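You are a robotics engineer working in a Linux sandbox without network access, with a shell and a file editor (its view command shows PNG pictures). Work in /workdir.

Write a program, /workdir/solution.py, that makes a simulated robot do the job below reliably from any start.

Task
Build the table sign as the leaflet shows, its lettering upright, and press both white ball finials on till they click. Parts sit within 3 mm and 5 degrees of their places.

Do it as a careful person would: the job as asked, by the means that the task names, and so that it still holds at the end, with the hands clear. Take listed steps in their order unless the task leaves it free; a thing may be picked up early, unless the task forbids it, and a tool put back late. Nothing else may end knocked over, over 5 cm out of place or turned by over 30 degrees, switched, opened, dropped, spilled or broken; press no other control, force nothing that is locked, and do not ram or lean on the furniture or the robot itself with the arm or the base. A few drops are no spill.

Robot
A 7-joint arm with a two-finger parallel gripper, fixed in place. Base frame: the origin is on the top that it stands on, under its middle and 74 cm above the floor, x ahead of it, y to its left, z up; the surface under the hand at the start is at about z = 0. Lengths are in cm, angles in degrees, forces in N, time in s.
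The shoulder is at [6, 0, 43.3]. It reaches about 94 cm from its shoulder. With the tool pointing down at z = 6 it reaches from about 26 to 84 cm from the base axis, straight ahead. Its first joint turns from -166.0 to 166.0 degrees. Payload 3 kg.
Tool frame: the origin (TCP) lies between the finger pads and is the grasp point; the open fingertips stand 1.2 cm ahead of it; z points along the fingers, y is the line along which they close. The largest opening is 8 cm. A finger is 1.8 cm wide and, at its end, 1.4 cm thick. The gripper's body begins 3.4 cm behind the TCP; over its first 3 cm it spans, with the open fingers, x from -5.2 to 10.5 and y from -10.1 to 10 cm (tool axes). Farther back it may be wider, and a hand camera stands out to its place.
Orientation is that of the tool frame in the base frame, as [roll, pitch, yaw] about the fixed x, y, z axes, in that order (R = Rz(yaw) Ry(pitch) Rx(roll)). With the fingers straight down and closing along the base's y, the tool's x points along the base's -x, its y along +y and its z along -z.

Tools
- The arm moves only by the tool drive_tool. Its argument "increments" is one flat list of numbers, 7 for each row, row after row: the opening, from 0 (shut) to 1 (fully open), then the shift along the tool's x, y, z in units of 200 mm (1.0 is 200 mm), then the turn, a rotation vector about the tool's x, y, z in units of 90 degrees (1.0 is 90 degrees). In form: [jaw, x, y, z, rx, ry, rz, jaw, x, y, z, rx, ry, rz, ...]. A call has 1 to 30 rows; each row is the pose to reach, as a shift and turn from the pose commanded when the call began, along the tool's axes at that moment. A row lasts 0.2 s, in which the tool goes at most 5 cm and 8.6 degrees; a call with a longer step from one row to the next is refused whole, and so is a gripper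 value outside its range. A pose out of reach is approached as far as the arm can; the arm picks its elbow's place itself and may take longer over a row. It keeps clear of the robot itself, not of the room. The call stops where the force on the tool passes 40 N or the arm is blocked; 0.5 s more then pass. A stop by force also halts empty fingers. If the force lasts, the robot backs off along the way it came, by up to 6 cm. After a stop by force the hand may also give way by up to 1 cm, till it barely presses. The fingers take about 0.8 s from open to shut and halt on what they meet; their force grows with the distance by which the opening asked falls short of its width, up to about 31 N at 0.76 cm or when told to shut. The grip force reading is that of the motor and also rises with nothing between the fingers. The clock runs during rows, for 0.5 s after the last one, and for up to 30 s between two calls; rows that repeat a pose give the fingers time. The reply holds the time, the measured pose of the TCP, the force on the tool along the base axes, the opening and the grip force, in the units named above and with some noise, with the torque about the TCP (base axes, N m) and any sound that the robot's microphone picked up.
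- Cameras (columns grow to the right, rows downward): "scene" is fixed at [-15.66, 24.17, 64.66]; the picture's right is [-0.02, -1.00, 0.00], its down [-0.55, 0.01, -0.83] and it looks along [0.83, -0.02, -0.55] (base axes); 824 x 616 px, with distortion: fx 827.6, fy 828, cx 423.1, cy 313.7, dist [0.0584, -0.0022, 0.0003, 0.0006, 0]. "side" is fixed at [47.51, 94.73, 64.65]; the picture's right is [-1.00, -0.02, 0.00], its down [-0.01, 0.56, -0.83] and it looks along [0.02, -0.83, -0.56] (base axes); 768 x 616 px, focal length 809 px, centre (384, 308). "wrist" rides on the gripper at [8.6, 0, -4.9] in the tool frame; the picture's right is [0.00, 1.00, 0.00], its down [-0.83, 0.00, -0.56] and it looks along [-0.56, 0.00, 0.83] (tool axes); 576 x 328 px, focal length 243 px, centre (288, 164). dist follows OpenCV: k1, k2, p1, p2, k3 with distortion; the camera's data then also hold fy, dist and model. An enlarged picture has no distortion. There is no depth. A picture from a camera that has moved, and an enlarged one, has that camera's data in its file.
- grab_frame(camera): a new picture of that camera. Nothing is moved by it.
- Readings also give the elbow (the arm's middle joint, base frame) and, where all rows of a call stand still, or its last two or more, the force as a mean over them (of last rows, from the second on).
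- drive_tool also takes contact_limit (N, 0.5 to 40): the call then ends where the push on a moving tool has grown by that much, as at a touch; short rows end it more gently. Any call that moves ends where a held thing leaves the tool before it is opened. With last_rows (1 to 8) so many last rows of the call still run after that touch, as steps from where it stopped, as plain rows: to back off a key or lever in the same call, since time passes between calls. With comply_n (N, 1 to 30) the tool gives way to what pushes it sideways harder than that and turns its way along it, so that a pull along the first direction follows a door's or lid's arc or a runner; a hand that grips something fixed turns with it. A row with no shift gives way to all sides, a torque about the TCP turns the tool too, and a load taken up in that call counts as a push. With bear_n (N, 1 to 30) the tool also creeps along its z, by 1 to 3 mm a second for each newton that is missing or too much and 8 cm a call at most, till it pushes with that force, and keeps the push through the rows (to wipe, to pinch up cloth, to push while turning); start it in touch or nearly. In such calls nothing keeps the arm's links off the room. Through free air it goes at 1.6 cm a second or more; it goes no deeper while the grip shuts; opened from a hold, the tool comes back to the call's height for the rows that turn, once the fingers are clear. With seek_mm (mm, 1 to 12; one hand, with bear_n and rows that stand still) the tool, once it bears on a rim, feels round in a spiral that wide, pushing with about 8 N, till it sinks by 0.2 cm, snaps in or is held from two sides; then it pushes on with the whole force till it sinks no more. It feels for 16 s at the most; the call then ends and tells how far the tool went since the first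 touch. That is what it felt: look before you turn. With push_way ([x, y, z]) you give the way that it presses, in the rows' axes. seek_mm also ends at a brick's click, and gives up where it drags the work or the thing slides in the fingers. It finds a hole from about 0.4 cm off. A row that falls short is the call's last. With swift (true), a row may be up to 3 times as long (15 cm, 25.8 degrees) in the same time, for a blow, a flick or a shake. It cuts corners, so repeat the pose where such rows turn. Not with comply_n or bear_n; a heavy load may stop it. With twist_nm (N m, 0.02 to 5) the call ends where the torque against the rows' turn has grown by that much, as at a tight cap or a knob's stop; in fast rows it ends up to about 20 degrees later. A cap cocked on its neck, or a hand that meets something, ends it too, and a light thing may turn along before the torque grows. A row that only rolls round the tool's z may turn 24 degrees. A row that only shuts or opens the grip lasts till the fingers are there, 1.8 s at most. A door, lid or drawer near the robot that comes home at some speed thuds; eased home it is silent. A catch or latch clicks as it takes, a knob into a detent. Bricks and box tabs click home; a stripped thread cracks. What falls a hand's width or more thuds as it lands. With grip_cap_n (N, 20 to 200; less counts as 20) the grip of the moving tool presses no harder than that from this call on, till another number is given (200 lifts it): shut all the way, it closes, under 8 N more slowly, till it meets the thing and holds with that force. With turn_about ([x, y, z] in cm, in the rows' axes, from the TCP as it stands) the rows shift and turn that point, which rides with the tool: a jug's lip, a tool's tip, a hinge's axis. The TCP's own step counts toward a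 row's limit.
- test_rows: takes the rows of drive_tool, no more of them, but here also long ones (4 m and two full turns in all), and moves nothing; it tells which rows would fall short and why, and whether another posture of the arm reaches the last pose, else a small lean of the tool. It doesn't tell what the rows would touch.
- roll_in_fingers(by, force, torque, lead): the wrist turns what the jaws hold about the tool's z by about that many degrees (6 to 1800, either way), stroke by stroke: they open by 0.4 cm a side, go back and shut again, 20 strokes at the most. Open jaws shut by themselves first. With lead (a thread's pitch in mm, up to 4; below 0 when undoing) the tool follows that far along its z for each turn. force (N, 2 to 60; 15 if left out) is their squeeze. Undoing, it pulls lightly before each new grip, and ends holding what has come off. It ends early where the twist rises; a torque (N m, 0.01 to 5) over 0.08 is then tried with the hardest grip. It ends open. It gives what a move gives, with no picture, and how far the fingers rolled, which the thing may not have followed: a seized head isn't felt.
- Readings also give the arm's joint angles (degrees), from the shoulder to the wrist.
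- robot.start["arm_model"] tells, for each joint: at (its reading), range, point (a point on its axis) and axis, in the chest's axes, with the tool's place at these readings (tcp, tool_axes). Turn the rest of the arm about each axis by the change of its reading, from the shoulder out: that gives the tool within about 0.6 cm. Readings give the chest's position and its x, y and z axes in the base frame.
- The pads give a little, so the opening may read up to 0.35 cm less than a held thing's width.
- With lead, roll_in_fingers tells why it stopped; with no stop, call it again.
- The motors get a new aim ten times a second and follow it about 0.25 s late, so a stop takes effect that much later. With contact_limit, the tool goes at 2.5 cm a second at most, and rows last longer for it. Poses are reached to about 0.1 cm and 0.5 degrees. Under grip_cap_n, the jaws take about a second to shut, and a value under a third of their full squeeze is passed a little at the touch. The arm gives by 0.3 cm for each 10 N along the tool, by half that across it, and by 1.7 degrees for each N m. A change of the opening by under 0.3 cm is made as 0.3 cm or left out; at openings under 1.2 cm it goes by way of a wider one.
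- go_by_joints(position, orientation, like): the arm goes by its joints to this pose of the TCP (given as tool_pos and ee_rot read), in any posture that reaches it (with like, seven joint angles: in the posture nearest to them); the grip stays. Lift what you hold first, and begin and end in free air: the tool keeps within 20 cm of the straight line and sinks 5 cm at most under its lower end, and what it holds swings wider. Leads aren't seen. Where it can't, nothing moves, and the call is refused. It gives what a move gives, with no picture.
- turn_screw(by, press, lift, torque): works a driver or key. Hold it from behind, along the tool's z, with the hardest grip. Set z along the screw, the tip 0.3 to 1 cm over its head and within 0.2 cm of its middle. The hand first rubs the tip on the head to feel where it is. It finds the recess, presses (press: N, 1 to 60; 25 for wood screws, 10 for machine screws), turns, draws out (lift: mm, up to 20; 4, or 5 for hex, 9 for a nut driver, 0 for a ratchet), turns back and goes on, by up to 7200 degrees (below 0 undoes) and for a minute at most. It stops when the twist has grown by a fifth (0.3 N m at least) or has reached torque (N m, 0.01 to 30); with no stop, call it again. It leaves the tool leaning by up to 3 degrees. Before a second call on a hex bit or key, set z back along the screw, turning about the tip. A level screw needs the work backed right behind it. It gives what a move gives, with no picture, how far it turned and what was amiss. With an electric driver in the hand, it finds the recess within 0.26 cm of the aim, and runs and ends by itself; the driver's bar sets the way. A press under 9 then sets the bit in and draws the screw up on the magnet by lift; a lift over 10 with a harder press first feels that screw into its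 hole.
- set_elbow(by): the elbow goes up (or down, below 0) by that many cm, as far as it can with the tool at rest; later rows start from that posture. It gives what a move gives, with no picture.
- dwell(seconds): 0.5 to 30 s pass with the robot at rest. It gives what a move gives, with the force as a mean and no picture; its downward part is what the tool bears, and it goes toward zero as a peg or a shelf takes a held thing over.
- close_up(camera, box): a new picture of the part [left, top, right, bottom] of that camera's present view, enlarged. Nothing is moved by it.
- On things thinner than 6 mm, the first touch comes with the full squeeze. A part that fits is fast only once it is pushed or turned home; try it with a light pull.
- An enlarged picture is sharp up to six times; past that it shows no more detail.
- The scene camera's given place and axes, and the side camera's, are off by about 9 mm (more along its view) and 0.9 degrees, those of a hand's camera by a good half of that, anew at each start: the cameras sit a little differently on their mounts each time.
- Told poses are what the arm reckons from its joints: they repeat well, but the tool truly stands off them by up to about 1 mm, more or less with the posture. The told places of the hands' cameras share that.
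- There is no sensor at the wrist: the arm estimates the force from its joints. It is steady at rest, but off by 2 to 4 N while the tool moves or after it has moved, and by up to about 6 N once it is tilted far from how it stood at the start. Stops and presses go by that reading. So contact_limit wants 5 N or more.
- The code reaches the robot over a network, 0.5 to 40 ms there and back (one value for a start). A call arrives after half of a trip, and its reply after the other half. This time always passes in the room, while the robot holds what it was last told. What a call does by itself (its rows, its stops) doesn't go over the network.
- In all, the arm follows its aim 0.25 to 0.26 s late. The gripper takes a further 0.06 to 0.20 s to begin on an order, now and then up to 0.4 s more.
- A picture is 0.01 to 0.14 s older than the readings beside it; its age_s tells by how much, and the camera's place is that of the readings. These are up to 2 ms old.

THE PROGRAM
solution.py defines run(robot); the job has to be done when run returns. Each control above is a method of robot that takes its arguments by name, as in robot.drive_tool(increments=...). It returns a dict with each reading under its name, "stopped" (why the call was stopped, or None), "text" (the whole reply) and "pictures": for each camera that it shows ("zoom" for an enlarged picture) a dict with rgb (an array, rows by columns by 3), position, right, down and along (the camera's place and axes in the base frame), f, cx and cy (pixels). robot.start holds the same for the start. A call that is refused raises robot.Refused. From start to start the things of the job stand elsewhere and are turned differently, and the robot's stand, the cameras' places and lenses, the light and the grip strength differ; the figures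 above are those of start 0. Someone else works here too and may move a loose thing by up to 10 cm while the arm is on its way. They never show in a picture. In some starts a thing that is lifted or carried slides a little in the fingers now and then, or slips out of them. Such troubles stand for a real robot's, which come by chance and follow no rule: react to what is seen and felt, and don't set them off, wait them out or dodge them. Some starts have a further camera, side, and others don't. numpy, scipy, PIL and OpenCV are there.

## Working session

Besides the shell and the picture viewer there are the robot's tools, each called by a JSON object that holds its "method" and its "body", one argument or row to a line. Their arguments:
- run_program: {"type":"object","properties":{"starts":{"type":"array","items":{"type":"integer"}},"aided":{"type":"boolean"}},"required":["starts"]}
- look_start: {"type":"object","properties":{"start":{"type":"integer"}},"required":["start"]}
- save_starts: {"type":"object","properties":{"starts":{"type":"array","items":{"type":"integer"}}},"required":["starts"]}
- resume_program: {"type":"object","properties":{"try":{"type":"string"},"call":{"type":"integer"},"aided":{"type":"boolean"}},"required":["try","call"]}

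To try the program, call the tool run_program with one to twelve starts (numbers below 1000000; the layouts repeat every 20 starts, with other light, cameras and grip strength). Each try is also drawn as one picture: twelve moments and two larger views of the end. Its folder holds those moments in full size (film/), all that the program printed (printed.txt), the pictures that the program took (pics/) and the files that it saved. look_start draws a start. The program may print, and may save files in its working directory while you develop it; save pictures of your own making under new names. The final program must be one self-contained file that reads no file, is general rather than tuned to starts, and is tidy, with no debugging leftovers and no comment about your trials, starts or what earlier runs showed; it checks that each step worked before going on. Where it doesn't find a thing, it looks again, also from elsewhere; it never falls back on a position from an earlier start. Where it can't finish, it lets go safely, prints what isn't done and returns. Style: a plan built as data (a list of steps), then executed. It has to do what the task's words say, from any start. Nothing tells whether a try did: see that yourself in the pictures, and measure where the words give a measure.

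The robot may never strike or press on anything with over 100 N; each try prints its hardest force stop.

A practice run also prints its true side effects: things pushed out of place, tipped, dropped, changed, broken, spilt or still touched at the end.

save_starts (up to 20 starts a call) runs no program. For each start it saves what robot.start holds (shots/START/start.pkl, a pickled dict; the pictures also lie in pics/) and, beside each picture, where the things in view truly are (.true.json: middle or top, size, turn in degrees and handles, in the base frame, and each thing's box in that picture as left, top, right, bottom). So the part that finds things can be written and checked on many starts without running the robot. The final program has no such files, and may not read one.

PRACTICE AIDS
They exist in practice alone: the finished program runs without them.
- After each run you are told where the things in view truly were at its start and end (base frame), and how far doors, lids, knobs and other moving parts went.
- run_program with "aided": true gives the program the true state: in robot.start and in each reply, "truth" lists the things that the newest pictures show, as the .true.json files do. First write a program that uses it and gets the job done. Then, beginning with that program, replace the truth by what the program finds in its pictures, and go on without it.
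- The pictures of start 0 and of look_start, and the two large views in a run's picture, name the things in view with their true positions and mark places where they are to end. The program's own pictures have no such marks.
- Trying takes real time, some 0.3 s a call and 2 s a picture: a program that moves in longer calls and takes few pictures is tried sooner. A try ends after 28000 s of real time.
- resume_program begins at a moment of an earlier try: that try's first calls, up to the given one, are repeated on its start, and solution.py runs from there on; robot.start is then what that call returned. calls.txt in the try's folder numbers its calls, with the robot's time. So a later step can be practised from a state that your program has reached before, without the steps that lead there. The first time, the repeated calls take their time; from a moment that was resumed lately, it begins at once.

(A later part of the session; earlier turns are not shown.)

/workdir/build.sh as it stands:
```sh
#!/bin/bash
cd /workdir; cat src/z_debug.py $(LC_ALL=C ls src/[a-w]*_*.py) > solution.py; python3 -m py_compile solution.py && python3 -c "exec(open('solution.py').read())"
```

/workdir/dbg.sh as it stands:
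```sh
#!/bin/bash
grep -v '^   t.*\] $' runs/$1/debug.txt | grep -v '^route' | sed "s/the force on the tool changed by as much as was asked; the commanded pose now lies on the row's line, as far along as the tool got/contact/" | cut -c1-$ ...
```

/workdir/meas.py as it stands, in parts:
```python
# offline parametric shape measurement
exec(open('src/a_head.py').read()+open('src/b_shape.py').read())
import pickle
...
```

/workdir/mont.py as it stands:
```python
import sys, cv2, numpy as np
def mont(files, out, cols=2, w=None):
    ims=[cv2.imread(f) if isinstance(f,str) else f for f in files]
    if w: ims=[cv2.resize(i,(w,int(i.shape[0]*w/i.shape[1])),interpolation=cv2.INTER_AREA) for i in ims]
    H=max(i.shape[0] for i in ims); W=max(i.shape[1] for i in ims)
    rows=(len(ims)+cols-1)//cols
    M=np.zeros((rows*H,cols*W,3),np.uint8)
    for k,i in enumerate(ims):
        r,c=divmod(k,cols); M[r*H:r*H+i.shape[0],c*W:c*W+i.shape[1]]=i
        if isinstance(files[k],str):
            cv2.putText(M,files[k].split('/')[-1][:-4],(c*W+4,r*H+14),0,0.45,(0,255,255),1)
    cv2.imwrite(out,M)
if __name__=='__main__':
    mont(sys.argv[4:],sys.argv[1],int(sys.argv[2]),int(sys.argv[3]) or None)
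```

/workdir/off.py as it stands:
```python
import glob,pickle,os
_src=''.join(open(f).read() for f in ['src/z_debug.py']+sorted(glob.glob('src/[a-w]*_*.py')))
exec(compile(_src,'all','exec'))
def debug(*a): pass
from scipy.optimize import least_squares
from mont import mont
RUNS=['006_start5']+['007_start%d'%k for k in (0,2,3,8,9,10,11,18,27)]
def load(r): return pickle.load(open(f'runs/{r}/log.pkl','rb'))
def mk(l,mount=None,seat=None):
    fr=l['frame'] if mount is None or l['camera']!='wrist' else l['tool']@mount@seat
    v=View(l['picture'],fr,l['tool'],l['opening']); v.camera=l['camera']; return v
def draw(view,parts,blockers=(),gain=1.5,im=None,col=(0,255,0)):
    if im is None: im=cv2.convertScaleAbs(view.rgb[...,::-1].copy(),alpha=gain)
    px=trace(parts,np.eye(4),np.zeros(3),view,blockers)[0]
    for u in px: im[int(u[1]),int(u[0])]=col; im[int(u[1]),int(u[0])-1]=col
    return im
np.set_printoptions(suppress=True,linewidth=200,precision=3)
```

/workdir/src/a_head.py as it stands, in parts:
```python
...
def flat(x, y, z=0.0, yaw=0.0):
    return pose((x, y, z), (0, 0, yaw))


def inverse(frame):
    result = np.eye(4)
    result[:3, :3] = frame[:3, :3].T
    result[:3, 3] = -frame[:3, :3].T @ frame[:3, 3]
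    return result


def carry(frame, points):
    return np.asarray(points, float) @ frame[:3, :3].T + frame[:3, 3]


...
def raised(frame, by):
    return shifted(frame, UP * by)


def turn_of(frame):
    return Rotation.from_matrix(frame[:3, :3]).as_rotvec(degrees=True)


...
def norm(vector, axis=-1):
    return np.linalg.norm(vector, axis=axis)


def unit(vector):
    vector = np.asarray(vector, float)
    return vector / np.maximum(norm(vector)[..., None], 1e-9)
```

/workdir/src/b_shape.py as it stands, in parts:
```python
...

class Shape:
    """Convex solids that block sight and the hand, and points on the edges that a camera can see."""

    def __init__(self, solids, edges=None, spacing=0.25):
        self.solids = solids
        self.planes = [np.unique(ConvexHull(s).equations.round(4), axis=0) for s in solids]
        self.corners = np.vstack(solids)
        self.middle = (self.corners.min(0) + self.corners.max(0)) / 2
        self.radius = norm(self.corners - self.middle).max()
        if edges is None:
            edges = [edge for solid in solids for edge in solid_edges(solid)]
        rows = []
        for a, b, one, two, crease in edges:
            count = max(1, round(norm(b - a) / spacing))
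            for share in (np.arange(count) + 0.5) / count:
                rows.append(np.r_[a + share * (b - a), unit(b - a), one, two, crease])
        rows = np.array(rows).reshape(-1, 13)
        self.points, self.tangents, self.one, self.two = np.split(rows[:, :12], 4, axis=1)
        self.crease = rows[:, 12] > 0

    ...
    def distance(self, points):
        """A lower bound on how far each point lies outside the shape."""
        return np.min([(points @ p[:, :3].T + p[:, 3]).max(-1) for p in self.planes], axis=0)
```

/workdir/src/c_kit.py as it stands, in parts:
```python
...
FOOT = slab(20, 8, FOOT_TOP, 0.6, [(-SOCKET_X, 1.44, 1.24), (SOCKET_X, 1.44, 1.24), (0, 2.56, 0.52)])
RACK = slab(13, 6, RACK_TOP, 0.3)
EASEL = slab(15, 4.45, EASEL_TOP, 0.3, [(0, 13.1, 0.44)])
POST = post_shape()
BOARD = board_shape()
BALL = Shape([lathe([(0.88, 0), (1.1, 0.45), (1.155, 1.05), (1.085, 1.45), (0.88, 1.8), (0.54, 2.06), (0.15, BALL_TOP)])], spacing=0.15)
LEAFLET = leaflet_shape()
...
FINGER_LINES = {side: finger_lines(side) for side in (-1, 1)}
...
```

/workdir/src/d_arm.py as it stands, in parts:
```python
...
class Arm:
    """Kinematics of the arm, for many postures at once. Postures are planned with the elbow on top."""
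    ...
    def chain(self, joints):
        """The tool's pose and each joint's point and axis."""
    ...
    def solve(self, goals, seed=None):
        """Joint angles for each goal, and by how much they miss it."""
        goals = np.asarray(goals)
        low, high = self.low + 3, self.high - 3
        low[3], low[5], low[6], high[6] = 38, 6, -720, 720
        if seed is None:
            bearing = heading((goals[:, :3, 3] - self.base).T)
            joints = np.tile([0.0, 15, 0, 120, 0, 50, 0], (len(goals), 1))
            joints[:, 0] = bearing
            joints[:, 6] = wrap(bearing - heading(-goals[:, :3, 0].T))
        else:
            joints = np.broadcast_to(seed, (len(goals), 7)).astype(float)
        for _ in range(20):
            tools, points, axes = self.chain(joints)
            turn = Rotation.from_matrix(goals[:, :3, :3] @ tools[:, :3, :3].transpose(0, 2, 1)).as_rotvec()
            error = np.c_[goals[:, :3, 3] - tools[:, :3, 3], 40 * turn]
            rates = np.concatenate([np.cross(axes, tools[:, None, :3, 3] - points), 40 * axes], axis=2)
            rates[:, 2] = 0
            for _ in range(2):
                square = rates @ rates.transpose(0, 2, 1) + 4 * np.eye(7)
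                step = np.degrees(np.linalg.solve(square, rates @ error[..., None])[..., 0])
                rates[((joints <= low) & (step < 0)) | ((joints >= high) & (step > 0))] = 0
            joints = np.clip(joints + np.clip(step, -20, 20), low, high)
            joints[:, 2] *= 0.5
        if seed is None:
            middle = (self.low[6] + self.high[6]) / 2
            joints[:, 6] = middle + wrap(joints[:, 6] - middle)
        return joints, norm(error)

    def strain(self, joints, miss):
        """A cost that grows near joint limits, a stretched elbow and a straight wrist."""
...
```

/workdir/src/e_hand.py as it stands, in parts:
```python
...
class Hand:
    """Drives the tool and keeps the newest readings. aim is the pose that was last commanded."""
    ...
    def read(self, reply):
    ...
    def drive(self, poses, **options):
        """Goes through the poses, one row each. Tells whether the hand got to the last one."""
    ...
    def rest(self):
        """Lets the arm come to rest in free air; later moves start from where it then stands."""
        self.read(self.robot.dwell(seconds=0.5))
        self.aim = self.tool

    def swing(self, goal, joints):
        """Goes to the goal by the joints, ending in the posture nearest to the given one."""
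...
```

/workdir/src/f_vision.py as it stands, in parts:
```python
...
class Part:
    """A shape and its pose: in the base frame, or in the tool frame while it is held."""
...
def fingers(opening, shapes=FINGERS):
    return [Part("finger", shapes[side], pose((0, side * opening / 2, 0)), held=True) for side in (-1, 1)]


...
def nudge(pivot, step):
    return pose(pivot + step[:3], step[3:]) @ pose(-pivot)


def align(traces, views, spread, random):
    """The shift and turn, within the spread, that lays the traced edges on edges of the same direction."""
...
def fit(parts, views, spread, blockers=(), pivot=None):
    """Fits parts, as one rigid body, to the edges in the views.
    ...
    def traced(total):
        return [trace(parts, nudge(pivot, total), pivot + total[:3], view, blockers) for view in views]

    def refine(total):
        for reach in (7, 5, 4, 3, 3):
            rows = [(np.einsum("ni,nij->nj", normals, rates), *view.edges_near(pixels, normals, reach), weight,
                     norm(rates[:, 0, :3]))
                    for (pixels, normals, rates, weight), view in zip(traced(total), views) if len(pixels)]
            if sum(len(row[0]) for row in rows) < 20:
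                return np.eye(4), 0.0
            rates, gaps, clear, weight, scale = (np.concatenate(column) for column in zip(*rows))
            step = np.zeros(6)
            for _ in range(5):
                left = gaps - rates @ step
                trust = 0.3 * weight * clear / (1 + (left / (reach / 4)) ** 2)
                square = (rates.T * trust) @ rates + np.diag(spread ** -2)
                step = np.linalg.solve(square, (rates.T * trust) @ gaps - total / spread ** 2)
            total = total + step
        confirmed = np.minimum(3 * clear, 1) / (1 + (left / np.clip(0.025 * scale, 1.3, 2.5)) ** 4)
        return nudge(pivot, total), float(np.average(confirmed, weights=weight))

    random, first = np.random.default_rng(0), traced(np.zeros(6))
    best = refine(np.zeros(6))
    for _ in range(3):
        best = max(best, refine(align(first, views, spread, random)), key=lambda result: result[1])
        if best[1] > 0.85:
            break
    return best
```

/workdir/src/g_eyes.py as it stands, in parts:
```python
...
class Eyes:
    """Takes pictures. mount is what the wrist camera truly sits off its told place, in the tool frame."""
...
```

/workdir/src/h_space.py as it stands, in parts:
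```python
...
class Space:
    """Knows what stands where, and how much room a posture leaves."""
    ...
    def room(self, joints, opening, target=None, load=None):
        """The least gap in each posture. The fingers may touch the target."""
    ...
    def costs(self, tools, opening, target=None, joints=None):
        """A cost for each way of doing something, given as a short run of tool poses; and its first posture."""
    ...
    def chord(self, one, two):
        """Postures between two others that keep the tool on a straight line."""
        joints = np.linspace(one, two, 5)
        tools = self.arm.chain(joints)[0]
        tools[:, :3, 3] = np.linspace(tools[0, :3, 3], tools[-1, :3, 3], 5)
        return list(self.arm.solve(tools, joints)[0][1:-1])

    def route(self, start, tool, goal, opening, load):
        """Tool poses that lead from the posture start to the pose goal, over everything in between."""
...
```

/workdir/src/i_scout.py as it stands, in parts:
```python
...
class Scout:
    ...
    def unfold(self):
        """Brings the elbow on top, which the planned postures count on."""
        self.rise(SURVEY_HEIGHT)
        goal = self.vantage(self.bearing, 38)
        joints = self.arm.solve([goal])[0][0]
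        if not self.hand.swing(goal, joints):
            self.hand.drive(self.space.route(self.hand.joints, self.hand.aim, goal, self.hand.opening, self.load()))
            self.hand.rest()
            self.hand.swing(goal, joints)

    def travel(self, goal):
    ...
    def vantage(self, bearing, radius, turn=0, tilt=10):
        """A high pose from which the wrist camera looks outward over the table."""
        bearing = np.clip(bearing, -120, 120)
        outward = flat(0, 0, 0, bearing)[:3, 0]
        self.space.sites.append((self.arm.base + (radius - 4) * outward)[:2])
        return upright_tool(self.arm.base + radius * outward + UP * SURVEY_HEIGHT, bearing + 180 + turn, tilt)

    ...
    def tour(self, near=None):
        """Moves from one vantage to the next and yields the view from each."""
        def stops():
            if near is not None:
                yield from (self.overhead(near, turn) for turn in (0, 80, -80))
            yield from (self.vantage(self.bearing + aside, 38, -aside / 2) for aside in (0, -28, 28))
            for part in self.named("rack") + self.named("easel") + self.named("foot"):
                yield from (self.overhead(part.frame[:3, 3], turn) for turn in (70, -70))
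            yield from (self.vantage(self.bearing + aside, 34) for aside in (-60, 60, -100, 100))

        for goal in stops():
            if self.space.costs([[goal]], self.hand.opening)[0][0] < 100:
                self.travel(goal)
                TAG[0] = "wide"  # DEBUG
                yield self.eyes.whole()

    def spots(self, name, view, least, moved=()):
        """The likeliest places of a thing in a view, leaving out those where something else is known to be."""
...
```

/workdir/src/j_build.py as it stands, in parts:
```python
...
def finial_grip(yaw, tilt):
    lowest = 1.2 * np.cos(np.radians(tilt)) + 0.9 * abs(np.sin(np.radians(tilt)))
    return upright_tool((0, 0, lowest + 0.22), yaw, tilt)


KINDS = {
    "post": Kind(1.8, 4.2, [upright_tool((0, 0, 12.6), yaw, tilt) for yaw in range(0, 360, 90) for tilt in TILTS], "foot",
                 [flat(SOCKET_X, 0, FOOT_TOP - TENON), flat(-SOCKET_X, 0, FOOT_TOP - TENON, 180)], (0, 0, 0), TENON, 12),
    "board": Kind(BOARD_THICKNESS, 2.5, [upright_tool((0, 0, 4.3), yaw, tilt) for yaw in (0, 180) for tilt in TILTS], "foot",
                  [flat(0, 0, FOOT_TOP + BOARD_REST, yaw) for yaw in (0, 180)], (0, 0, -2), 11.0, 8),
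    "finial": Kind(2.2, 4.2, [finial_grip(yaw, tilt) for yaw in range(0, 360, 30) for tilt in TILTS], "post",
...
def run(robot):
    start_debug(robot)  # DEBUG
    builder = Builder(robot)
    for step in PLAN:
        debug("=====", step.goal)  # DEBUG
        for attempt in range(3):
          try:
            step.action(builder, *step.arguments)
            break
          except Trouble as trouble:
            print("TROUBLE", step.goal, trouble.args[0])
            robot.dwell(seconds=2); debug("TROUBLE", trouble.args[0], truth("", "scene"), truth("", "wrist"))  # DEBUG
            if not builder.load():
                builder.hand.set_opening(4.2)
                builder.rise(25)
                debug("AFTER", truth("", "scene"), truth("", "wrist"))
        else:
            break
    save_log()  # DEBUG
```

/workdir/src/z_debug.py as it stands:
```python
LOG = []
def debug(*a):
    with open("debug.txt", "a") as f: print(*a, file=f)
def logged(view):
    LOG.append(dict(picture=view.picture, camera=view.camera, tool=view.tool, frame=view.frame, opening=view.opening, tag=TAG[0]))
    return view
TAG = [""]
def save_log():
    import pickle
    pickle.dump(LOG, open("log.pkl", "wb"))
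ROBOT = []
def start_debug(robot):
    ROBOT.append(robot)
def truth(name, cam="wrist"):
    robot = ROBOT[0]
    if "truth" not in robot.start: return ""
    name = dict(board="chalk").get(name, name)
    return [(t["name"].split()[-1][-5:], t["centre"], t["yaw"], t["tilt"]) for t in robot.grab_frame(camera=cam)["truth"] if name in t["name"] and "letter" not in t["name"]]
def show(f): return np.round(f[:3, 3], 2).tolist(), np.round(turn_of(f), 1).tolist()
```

View /workdir/tmp/m.png

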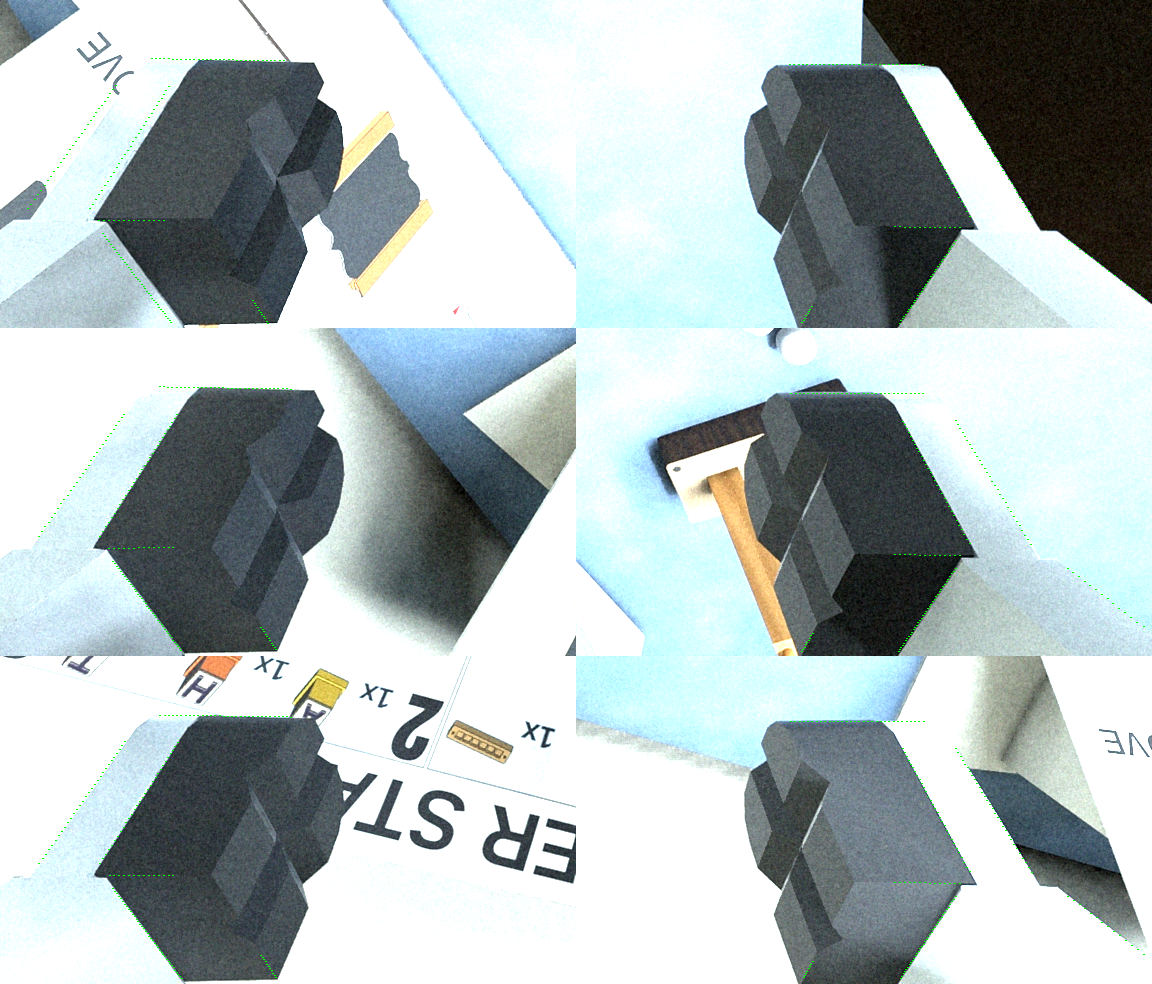

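```bash
cd /workdir && python3 - <<'E'
exec(open('off.py').read())
L=load('012_start5')
import pickle
st=pickle.load(open('shots/5/start.pkl','rb'))
h=Hand(type('R',(),dict(start=st))); e=Eyes(type('R',(),dict(start=st)),h)
for k in (2,6,10,14,19,23,27,31,39,43):
    vs=[mk(L[i]) for i in (k,k+1)]
    parts=fingers(vs[0].opening,FINGER_LINES)
    tot=np.eye(4); out=[]
    for it in range(3):
        ch,q=fit(parts,vs,(0.6,0.4,0.6,0.5,0.5,0.5),(),carry(tot,e.seat[:3,3]))
        for p in parts: p.frame=ch@p.frame
        tot=ch@tot
        out.append((round(q,2),(carry(inverse(tot),e.seat[:3,3])-e.seat[:3,3]).round(2).tolist(),turn_of(inverse(tot)).round(2).tolist()))
    print(k,*out)
E
```

```text
2 (0.63, [-0.83, 0.39, 0.66], [0.28, 0.3, -0.22]) (0.95, [-0.79, 0.4, 0.61], [0.45, 0.43, -0.02]) (0.95, [-0.79, 0.41, 0.61], [0.47, 0.45, 0.01])
6 (0.71, [-0.77, 0.34, 0.65], [0.27, 0.17, -0.28]) (0.92, [-0.78, 0.37, 0.63], [0.36, 0.32, -0.17]) (0.92, [-0.78, 0.37, 0.62], [0.38, 0.34, -0.14])
10 (0.64, [-0.88, 0.39, 0.67], [0.2, 0.41, -0.31]) (0.92, [-0.79, 0.37, 0.61], [0.36, 0.42, -0.15]) (0.92, [-0.79, 0.38, 0.61], [0.39, 0.44, -0.11])
14 (0.62, [-0.8, 0.38, 0.66], [0.31, 0.2, -0.18]) (0.9, [-0.78, 0.39, 0.62], [0.41, 0.36, -0.07]) (0.9, [-0.78, 0.39, 0.62], [0.42, 0.38, -0.05])
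19 (0.65, [-0.82, 0.38, 0.66], [0.29, 0.32, -0.2]) (0.96, [-0.79, 0.4, 0.61], [0.44, 0.44, -0.03]) (0.96, [-0.79, 0.41, 0.61], [0.46, 0.46, 0.01])
23 (0.6, [-0.76, 0.35, 0.66], [0.28, 0.1, -0.24]) (0.93, [-0.78, 0.37, 0.63], [0.36, 0.3, -0.16]) (0.93, [-0.78, 0.38, 0.62], [0.38, 0.33, -0.12])
27 (0.65, [-0.81, 0.39, 0.65], [0.31, 0.26, -0.12]) (0.93, [-0.79, 0.4, 0.61], [0.43, 0.46, 0.01]) (0.93, [-0.8, 0.41, 0.6], [0.46, 0.5, 0.05])
31 (0.93, [-0.78, 0.38, 0.62], [0.38, 0.34, -0.12]) (0.93, [-0.79, 0.39, 0.62], [0.42, 0.4, -0.07]) (0.93, [-0.79, 0.39, 0.62], [0.42, 0.4, -0.06])
39 (0.63, [-0.84, 0.38, 0.66], [0.25, 0.36, -0.26]) (0.96, [-0.79, 0.4, 0.61], [0.43, 0.44, -0.03]) (0.96, [-0.79, 0.41, 0.61], [0.46, 0.45, 0.01])
43 (0.92, [-0.78, 0.36, 0.63], [0.34, 0.32, -0.2]) (0.93, [-0.78, 0.37, 0.62], [0.36, 0.37, -0.18]) (0.93, [-0.78, 0.37, 0.62], [0.36, 0.38, -0.17])
```

```bash
cd /workdir && python3 - <<'E'
def sub(f,a,b):
    s=open(f).read(); assert s.count(a)==1,(f,a,s.count(a)); open(f,'w').write(s.replace(a,b))
sub('src/f_vision.py','''                return np.eye(4), 0.0
''','''                return np.zeros(6), 0.0
''')
sub('src/f_vision.py','''        return nudge(pivot, total), float(np.average(confirmed, weights=weight))

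    random, first = np.random.default_rng(0), traced(np.zeros(6))
    best = refine(np.zeros(6))
    for _ in range(3):
        best = max(best, refine(align(first, views, spread, random)), key=lambda result: result[1])
        if best[1] > 0.85:
            break
    return best
''','''        return total, float(np.average(confirmed, weights=weight))

    random = np.random.default_rng(0)
    best = refine(np.zeros(6))
    for anew in (True, False, True, False):
        middle = np.zeros(6) if anew else best[0]
        guess = middle + align(traced(middle), views, spread if anew else spread / 3, random)
        best = max(best, refine(guess), key=lambda result: result[1])
        if best[1] > 0.85:
            break
    return nudge(pivot, best[0]), best[1]
''')
sub('src/d_arm.py','''            joints[:, 2] *= 0.5
''','')
E
./dbg.sh 012_start6 | tail -22 | cut -c1-200; python3 - <<'E'
exec(open('/workdir/off.py').read())
import pickle
st=pickle.load(open('shots/6/start.pkl','rb'))
arm=Arm(st); sp=Space(arm)
sp.sites=[np.array(s) for s in [st['tool_pos'][:2],(22.5,41.1),(23.5,57.5),(32.5,22),(16.8,29.8),(-5,32)]]
F=flat(22.5,41.1,0,11)
sp.parts+=[Part('foot',FOOT,F),Part('rack',RACK,flat(23.5,57.5)),Part('easel',EASEL,flat(32.5,22,0,90))]+[Part('post',POST,F@s) for s in KINDS['post'].seats]+[Part('board',BOARD,F@KINDS['board'].seats[0])]
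ball=Part('finial',BALL,flat(16.8,29.8)); sp.parts.append(ball)
yaws=range(0,360,15); T=(-30,-20,-10,0,10,20,30,40)
tools=[ball.frame@finial_grip(y,t) for y in yaws for t in T]
j,m=arm.solve(tools)
print(np.c_[list(yaws),arm.strain(j,m).reshape(len(yaws),-1).round(),sp.room(j,4.2,ball).reshape(len(yaws),-1).round(1)])
E
```

```text
TRUTH [('foot', [22.5, 41.1, 1.6], 11.0, 0)]
fit ['post']  q 0.90 [ 0.02 -0.02 -0.  ] [0.  0.  0.5] -> ([28.95, 42.47, 1.4], [0.0, -0.0, 11.9]) L52
lower to 1.6 free True left [0.   0.03 1.61] [ 0.  -0.1  0.4]
lower to 1.25 free True left [-0.02  0.01  1.26] [ 0.  -0.1  0.3]
   t 254.8 p [29.53, 42.61, 16.63] F [0.5, -2.4, 2.8] w 2.16 q [62, 21, -2, 134, 16, 32, 34] ["stopped in row 5: contact"]
lower to -0.8 free False left [0.02 0.02 0.25] [ 0.  -0.1  0.3]
   t 258.6 p [29.69, 42.81, 16.27] F [1.4, -3.6, 28.8] w 2.16 q [62, 22, -2, 134, 16, 31, 34] ['heard: snap']
lower to -1.2477978211236795 free True left [ 0.19  0.23 -0.11] [ 0.1 -0.6  0.3]
fit ['finial']  q 0.68 [0.08 0.04 0.1 ] [-0.  0. -0.] -> ([29.52, 42.61, 15.1], [-0.0, -0.0, 41.9]) L53
TRUTH [('inial', [16.8, 29.8, 1.1], 44.0, 0), ('inial', [29.5, 42.6, 16.1], -93.0, 0)]
===== press the second finial on
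spot finial ([16.75, 30.01, 0.0], [0.0, 0.0, 0.0]) 0.82
fit ['finial']  q 0.97 [ 0.03 -0.05  0.  ] [0. 0. 0.] -> ([16.78, 29.95, 0.0], [0.0, 0.0, 0.0]) L55
best grip finial 528.5 ([0.0, 0.0, 1.71], [-0.0, -150.0, -0.0])
TROUBLE the hand has no room to take and mount the finial [('foot', [22.5, 41.1, 1.6], 11.0, 0), ('post', [16.0, 39.8, 8.7], -168.0, 0), ('post', [29.0, 42.4, 8.7], 13.0, 0), ('board', [22.5, 41.1, 9.
AFTER [('foot', [22.5, 41.1, 1.6], 11.0, 0), ('post', [16.0, 39.8, 8.7], -168.0, 0), ('post', [29.0, 42.4, 8.7], 13.0, 0), ('board', [22.5, 41.1, 9.2], -169.0, 0), ('inial', [16.8, 29.8, 1.1], 44.0, 0
best grip finial 528.5 ([0.0, 0.0, 1.71], [-0.0, -150.0, -0.0])
TROUBLE the hand has no room to take and mount the finial [('foot', [22.5, 41.1, 1.6], 11.0, 0), ('post', [16.0, 39.8, 8.7], -168.0, 0), ('post', [29.0, 42.4, 8.7], 13.0, 0), ('board', [22.5, 41.1, 9.
AFTER [('foot', [22.5, 41.1, 1.6], 11.0, 0), ('post', [16.0, 39.8, 8.7], -168.0, 0), ('post', [29.0, 42.4, 8.7], 13.0, 0), ('board', [22.5, 41.1, 9.2], -169.0, 0), ('inial', [16.8, 29.8, 1.1], 44.0, 0
best grip finial 528.5 ([0.0, 0.0, 1.71], [-0.0, -150.0, -0.0])
TROUBLE the hand has no room to take and mount the finial [('foot', [22.5, 41.1, 1.6], 11.0, 0), ('post', [16.0, 39.8, 8.7], -168.0, 0), ('post', [29.0, 42.4, 8.7], 13.0, 0), ('board', [22.5, 41.1, 9.
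AFTER [('foot', [22.5, 41.1, 1.6], 11.0, 0), ('post', [16.0, 39.8, 8.7], -168.0, 0), ('post', [29.0, 42.4, 8.7], 13.0, 0), ('board', [22.5, 41.1, 9.2], -169.0, 0), ('inial', [16.8, 29.8, 1.1], 44.0, 0
[[   0.     1.     1.     5.  1022.     4.     2.     2.     1.    -0.5   -1.1   -1.7   -2.1   -3.2   -4.5   -4.6   -4.6]
 [  15.     0.     1.  1007.  1018.     4.     2.     2.     2.    -1.5   -1.5   -1.4   -2.1   -1.9   -2.7   -3.7   -4.8]
 [  30.     0.     1.  1009.  1011.     5.     3.     2.     2.    -2.1   -1.7   -1.3   -2.1   -1.7   -2.2   -3.3   -4.8]
 [  45.     0.     1.  1012.  1009.     8.  1006.     6.     5.    -2.6   -1.5   -0.3   -2.1   -1.7   -2.2   -3.3   -4.8]
 [  60.     0.     1.  1015.  1009.  1012.  1010.  1011.  1010.    -4.1   -2.3   -0.5   -2.1   -1.5   -1.9   -3.1   -4.8]
 [  75.     0.     1.  1005.  1009.  1013.  1012.  1012.  1012.    -5.1   -3.    -1.4   -2.1   -1.4   -1.7   -2.9   -4.7]
 [  90.     0.     1.  1004.  1009.  1010.  1008.  1008.  1007.    -5.8   -3.4   -2.6   -2.1   -1.7   -2.2   -3.3   -4.8]
 [ 105.     0.     1.     4.  1009.     6.     4.     3.     3.    -5.9   -3.5   -1.6   -2.1   -1.7   -2.2   -3.3   -4. ]
 [ 120.     0.     1.     3.  1009.     4.     2.     2.     2.    -5.1   -3.2   -0.9   -2.1   -2.1   -3.3   -4.3   -5.2]
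 [ 135.     1.     1.     3.  1009.     4.     2.     2.     1.    -3.3   -2.6   -2.    -3.4   -3.4   -4.3   -4.3   -3.5]
 [ 150.     1.     1.     3.  1009.     4.     2.     1.     1.    -2.5   -2.6   -3.    -4.6   -4.3   -3.2   -2.5   -2.1]
 [ 165.     1.     2.     4.  1009.     3.     1.     1.     1.    -3.4   -3.7   -4.    -3.4   -2.6   -1.8   -0.9   -0.2]
 [ 180.     2.     2.     4.  1009.     3.     1.     1.     0.    -4.6   -4.5   -3.2   -2.1   -1.7   -1.1   -0.5    0.1]
 [ 195.     2.     2.     4.  1009.     3.     1.     0.     0.    -3.7   -2.7   -1.9   -2.1   -1.4   -1.5   -1.5   -1.3]
 [ 210.     2.     3.     5.  1009.     4.     1.     0.     0.    -3.3   -2.2   -1.7   -2.1   -1.3   -1.7   -2.1   -2.5]
 [ 225.     6.  1006.     8.  1009.  1004.     1.     0.     0.    -3.3   -2.2   -2.4   -3.6   -1.9   -1.3   -2.6   -3.6]
 [ 240.  1011.  1010.  1012.  1009.  1005.     1.     0.     0.    -3.1   -1.9   -2.7   -3.5   -2.9   -2.3   -4.1   -4.9]
 [ 255.  1012.  1012.  1013.  1009.  1005.     1.     0.     0.    -2.9   -1.7   -2.8   -3.    -2.8   -3.    -5.1   -6.3]
 [ 270.  1008.  1008.  1010.  1009.  1004.     1.     0.     0.    -3.3   -2.2   -1.7   -2.1   -1.    -3.4   -5.8   -7.9]
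 [ 285.     3.     4.     6.  1009.     4.     1.     0.     0.    -3.3   -2.2   -1.7   -2.1   -1.    -3.5   -5.9   -6.8]
 [ 300.     2.     2.     4.  1009.     3.     1.     0.     0.    -4.3   -3.3   -2.1   -2.1   -0.9   -3.2   -5.1   -4.4]
 [ 315.     2.     2.     4.  1009.     3.     1.     1.     0.    -4.3   -4.3   -3.4   -3.4   -2.    -2.6   -3.3   -2.2]
 [ 330.     1.     2.     4.  1010.     3.     1.     1.     1.    -2.5   -3.2   -4.3   -4.6   -3.    -2.6   -2.5   -2.7]
 [ 345.     1.     1.     4.  1014.     4.     2.     1.     1.    -0.9   -1.8   -2.6   -3.4   -4.    -3.7   -3.4   -3.1]]
```

View /workdir/runs/012_start6/film.png

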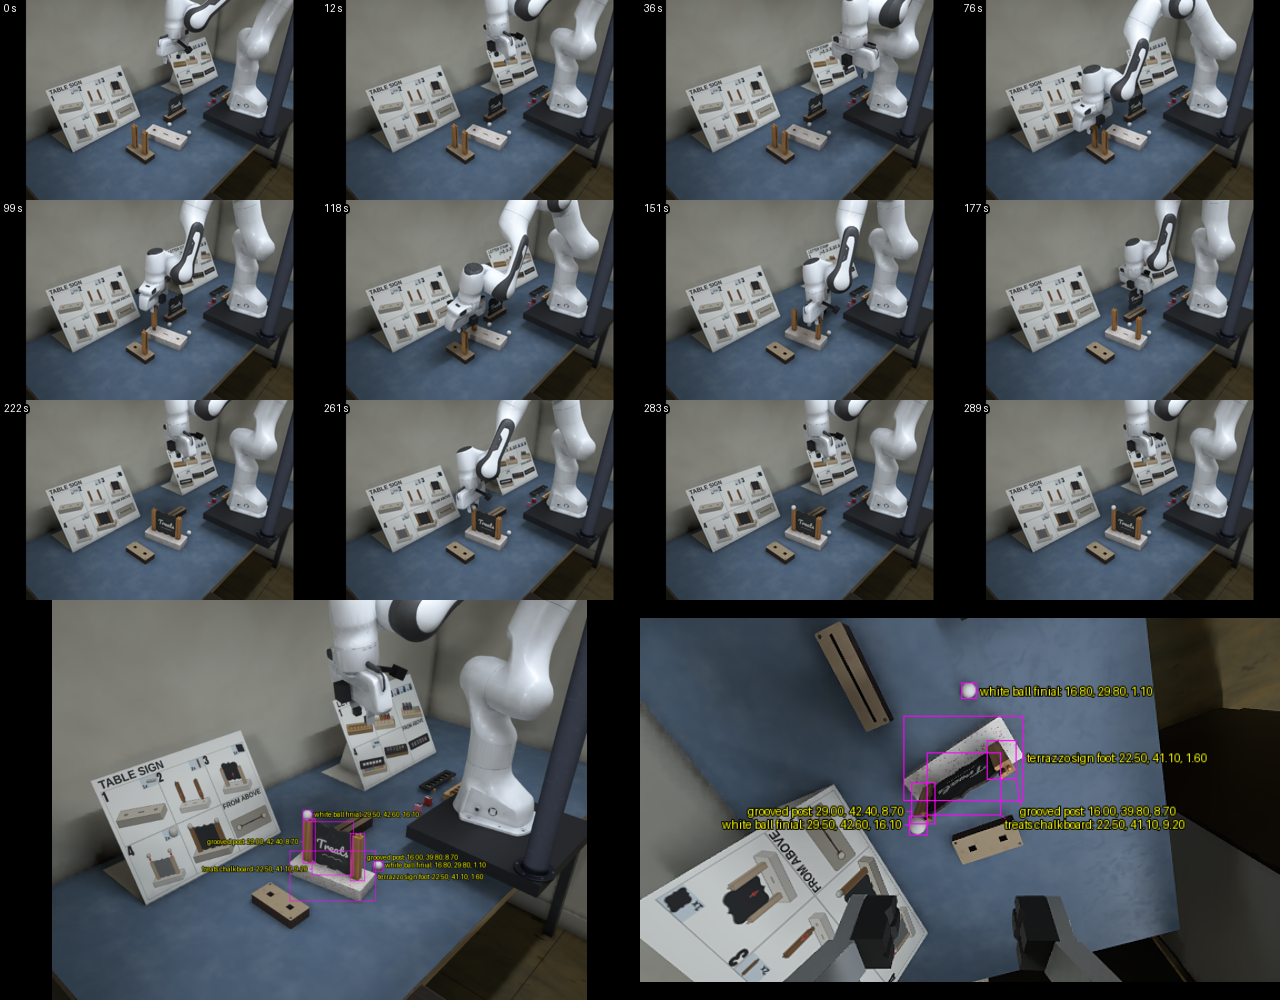

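```bash
cd /workdir && python3 - <<'E'
def sub(f,a,b):
    s=open(f).read(); assert s.count(a)==1,(f,a,s.count(a)); open(f,'w').write(s.replace(a,b))
sub('src/b_shape.py','''        self.corners = np.vstack(solids)
''','''        self.bounds = [np.vstack([p, np.c_[COMPASS, -(s @ COMPASS.T).max(0)]]) for p, s in zip(self.planes, solids)]
        self.corners = np.vstack(solids)
''')
sub('src/b_shape.py','''for p in self.planes], axis=0)''','''for p in self.bounds], axis=0)''')
sub('src/b_shape.py','''class Shape:''','''COMPASS = unit([way for way in itertools.product(range(-2, 3), repeat=3) if max(map(abs, way)) == 2])


class Shape:''')
E
cat > acc.py <<'E'
exec(open('/workdir/off.py').read())
import pickle,json,sys,time
def truthof(k):
    T={}
    for f in glob.glob(f'shots/{k}/pics/*.true.json'):
        j=json.load(open(f)); j=j if isinstance(j,list) else j.get('things',j)
        for t in j: T[(t['name'],tuple(np.round(t['centre'][:2])))]=t
    return list(T.values())
if __name__=='__main__':
  for k in range(20):
    st=pickle.load(open(f'shots/{k}/start.pkl','rb')); T=truthof(k)
    arm=Arm(st); sp=Space(arm); get=lambda n:[t for t in T if n in t['name']]
    f=get('foot')[0]; F=flat(*f['centre'][:2],0,f['yaw'])
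    P=get('post'); b=get('chalk')[0]; R=flat(*np.mean([p['centre'][:2] for p in P],0),0,P[0]['yaw']); E=flat(*b['centre'][:2],0,b['yaw'])
    balls=[Part('finial',BALL,flat(*t['centre'][:2])) for t in get('finial')]
    sp.sites=[np.array(s) for s in [st['tool_pos'][:2],F[:2,3],R[:2,3],E[:2,3]]+[x.frame[:2,3] for x in balls]]
    sp.parts+=[Part('foot',FOOT,F),Part('rack',RACK,R),Part('easel',EASEL,E)]+[Part('post',POST,F@s) for s in KINDS['post'].seats]+[Part('board',BOARD,F@KINDS['board'].seats[0])]+balls
    sp.parts+=[Part('leaflet',LEAFLET,flat(*t['centre'][:2],0,t['yaw'])) for t in get('leaflet')]
    out=[]
    for ball in balls:
        G=[(y,t) for y in range(0,360,15) for t in (-30,-20,-10,0,10,20,30,40)]
        tools=[ball.frame@finial_grip(*g) for g in G]
        t0=time.time()
        c,j=sp.costs([[raised(t,6),t] for t in tools],4.2,ball)
        i=c.argmin(); out.append((ball.frame[:2,3].tolist(),round(c[i],1),G[i],int((c<100).sum()),round(time.time()-t0,1)))
    print(k,len(get('leaflet')),out)
E
python3 acc.py
```

```text
0 2 [([39.9, 17.5], np.float64(1.2), (315, 30), 90, 0.3), ([67.5, 28.8], np.float64(0.1), (255, 0), 100, 0.3)]
1 1 [([45.1, 19.5], np.float64(3.4), (0, 30), 22, 0.3), ([33.4, 29.9], np.float64(0.0), (225, 30), 93, 0.3)]
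2 0 [([10.9, -29.5], np.float64(1.8), (345, 30), 48, 0.3), ([26.5, -10.5], np.float64(6.1), (45, 20), 13, 0.4)]
3 0 [([14.3, 40.9], np.float64(0.0), (270, 20), 103, 0.3), ([22.1, 47.6], np.float64(0.1), (270, 10), 101, 0.3)]
4 0 [([68.1, 33.2], np.float64(1.3), (225, 0), 28, 0.3), ([44.6, 7.3], np.float64(1.8), (315, 30), 35, 0.3)]
5 0 [([19.1, 69.6], np.float64(2.5), (240, 10), 19, 0.3), ([24.7, 30.8], np.float64(1.0), (255, 20), 81, 0.3)]
6 0 [([16.8, 29.8], np.float64(505.2), (180, 40), 0, 0.4), ([28.7, 31.2], np.float64(4.9), (345, -20), 16, 0.4)]
7 0 [([6.0, -28.6], np.float64(0.0), (90, 30), 109, 0.3), ([32.5, -45.0], np.float64(0.3), (195, 20), 98, 0.3)]
8 1 [([34.1, -11.5], np.float64(3.7), (135, 20), 14, 0.3), ([27.2, -1.5], np.float64(4.4), (270, 20), 41, 0.3)]
9 1 [([28.8, 7.5], np.float64(2.7), (315, 20), 29, 0.3), ([47.9, 5.2], np.float64(7.0), (90, 10), 7, 0.4)]
10 1 [([39.4, 32.0], np.float64(3.2), (285, -20), 9, 0.4), ([12.3, 58.2], np.float64(2.8), (240, 10), 28, 0.4)]
11 1 [([36.6, 38.2], np.float64(0.2), (210, 10), 71, 0.3), ([6.1, 44.2], np.float64(0.0), (270, 20), 103, 0.3)]
12 0 [([38.3, 27.7], np.float64(0.0), (225, 20), 90, 0.4), ([28.4, 64.8], np.float64(0.0), (180, 10), 111, 0.4)]
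13 0 [([21.3, 67.1], np.float64(3.1), (270, 0), 11, 0.5), ([6.2, 55.1], np.float64(0.0), (285, 10), 107, 0.5)]
14 0 [([10.3, 80.2], np.float64(8.4), (135, 30), 1, 0.3), ([1.4, 54.8], np.float64(0.0), (270, 20), 117, 0.5)]
15 0 [([29.1, 47.8], np.float64(0.6), (30, -10), 36, 0.5), ([-0.6, 45.0], np.float64(0.9), (330, 20), 29, 0.4)]
16 0 [([4.5, 61.0], np.float64(0.0), (270, 20), 113, 0.6), ([10.1, 46.5], np.float64(0.4), (345, 20), 50, 0.4)]
17 1 [([19.7, 40.2], np.float64(0.5), (330, 30), 74, 0.4), ([13.5, 56.0], np.float64(0.1), (15, -10), 68, 0.7)]
18 1 [([16.7, 37.9], np.float64(2.4), (180, 20), 52, 0.6), ([21.1, 38.6], np.float64(3.1), (345, 20), 39, 0.5)]
19 0 [([32.4, 57.4], np.float64(0.0), (255, 10), 126, 0.4), ([24.0, 36.3], np.float64(513.3), (0, -10), 0, 0.6)]
```

```bash
cd /workdir && python3 - <<'E'
def sub(f,a,b):
    s=open(f).read(); assert s.count(a)==1,(f,a,s.count(a)); open(f,'w').write(s.replace(a,b))
sub('src/i_scout.py','''        goal = self.vantage(self.bearing, 38)
        joints = self.arm.solve([goal])[0][0]
        if not self.hand.swing(goal, joints):
            self.hand.drive(self.space.route(self.hand.joints, self.hand.aim, goal, self.hand.opening, self.load()))
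            self.hand.rest()
            self.hand.swing(goal, joints)
''','''        end = self.arm.solve([self.vantage(self.bearing, 38)])[0]
        for joints in (*self.space.chord(self.hand.joints, end[0]), end[0]):
            self.hand.swing(self.arm.chain(joints[None])[0][0], joints)
''')
sub('src/i_scout.py','''                self.travel(goal)
                TAG''','''                try:
                    self.travel(goal)
                except Trouble:
                    continue
                TAG''')
sub('src/i_scout.py','''np.clip(bearing, -120, 120)''','''np.clip(bearing, -112, 112)''')
sub('src/j_build.py','''        debug("=====", step.goal)  # DEBUG
''','''        debug("=====", step.goal, truth("", "scene"))  # DEBUG
''')
E
./build.sh
cat > ev.py <<'E'
import sys,glob,re,ast,numpy as np
for d in sorted(glob.glob(f'runs/{sys.argv[1]}_start*')):
    print('##',d[5:])
    last=None
    for l in open(d+'/debug.txt'):
        if l.startswith('=====') and '[(' in l:
            T=ast.literal_eval(l[l.index('[('):]); step=l[6:l.index('[(')]
            if last:
                for t in T:
                    same=[u for u in last if u[0]==t[0]]
                    if same and t[1][2]<3 and min(np.linalg.norm(np.subtract(t[1],u[1])) for u in same)>0.25 and len(same)>=sum(u[0]==t[0] for u in T): print('  moved before',step,t,same)
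            last=T
        m=re.match(r"fit \['(\w+)'\] held q ([\d.]+) \[(.*?)\] \[(.*?)\]",l)
        if m:
            dd=np.array(m[3].split(),float); t=np.array(m[4].split(),float)
            if abs(dd).max()>0.25 or abs(t).max()>1.5 or float(m[2])<0.68: print('  ',l.strip()[:110])
        if l.startswith(('LOST','TROUBLE','NOT SEEN')): print('  ',l.strip()[:int(sys.argv[2]) if len(sys.argv)>2 else 90])
        if 'left the tool' in l or 'thud' in l or 'out of reach' in l or 'passe' in l: print('  ',l.strip()[:200])
E
```

```text
(no output)
```

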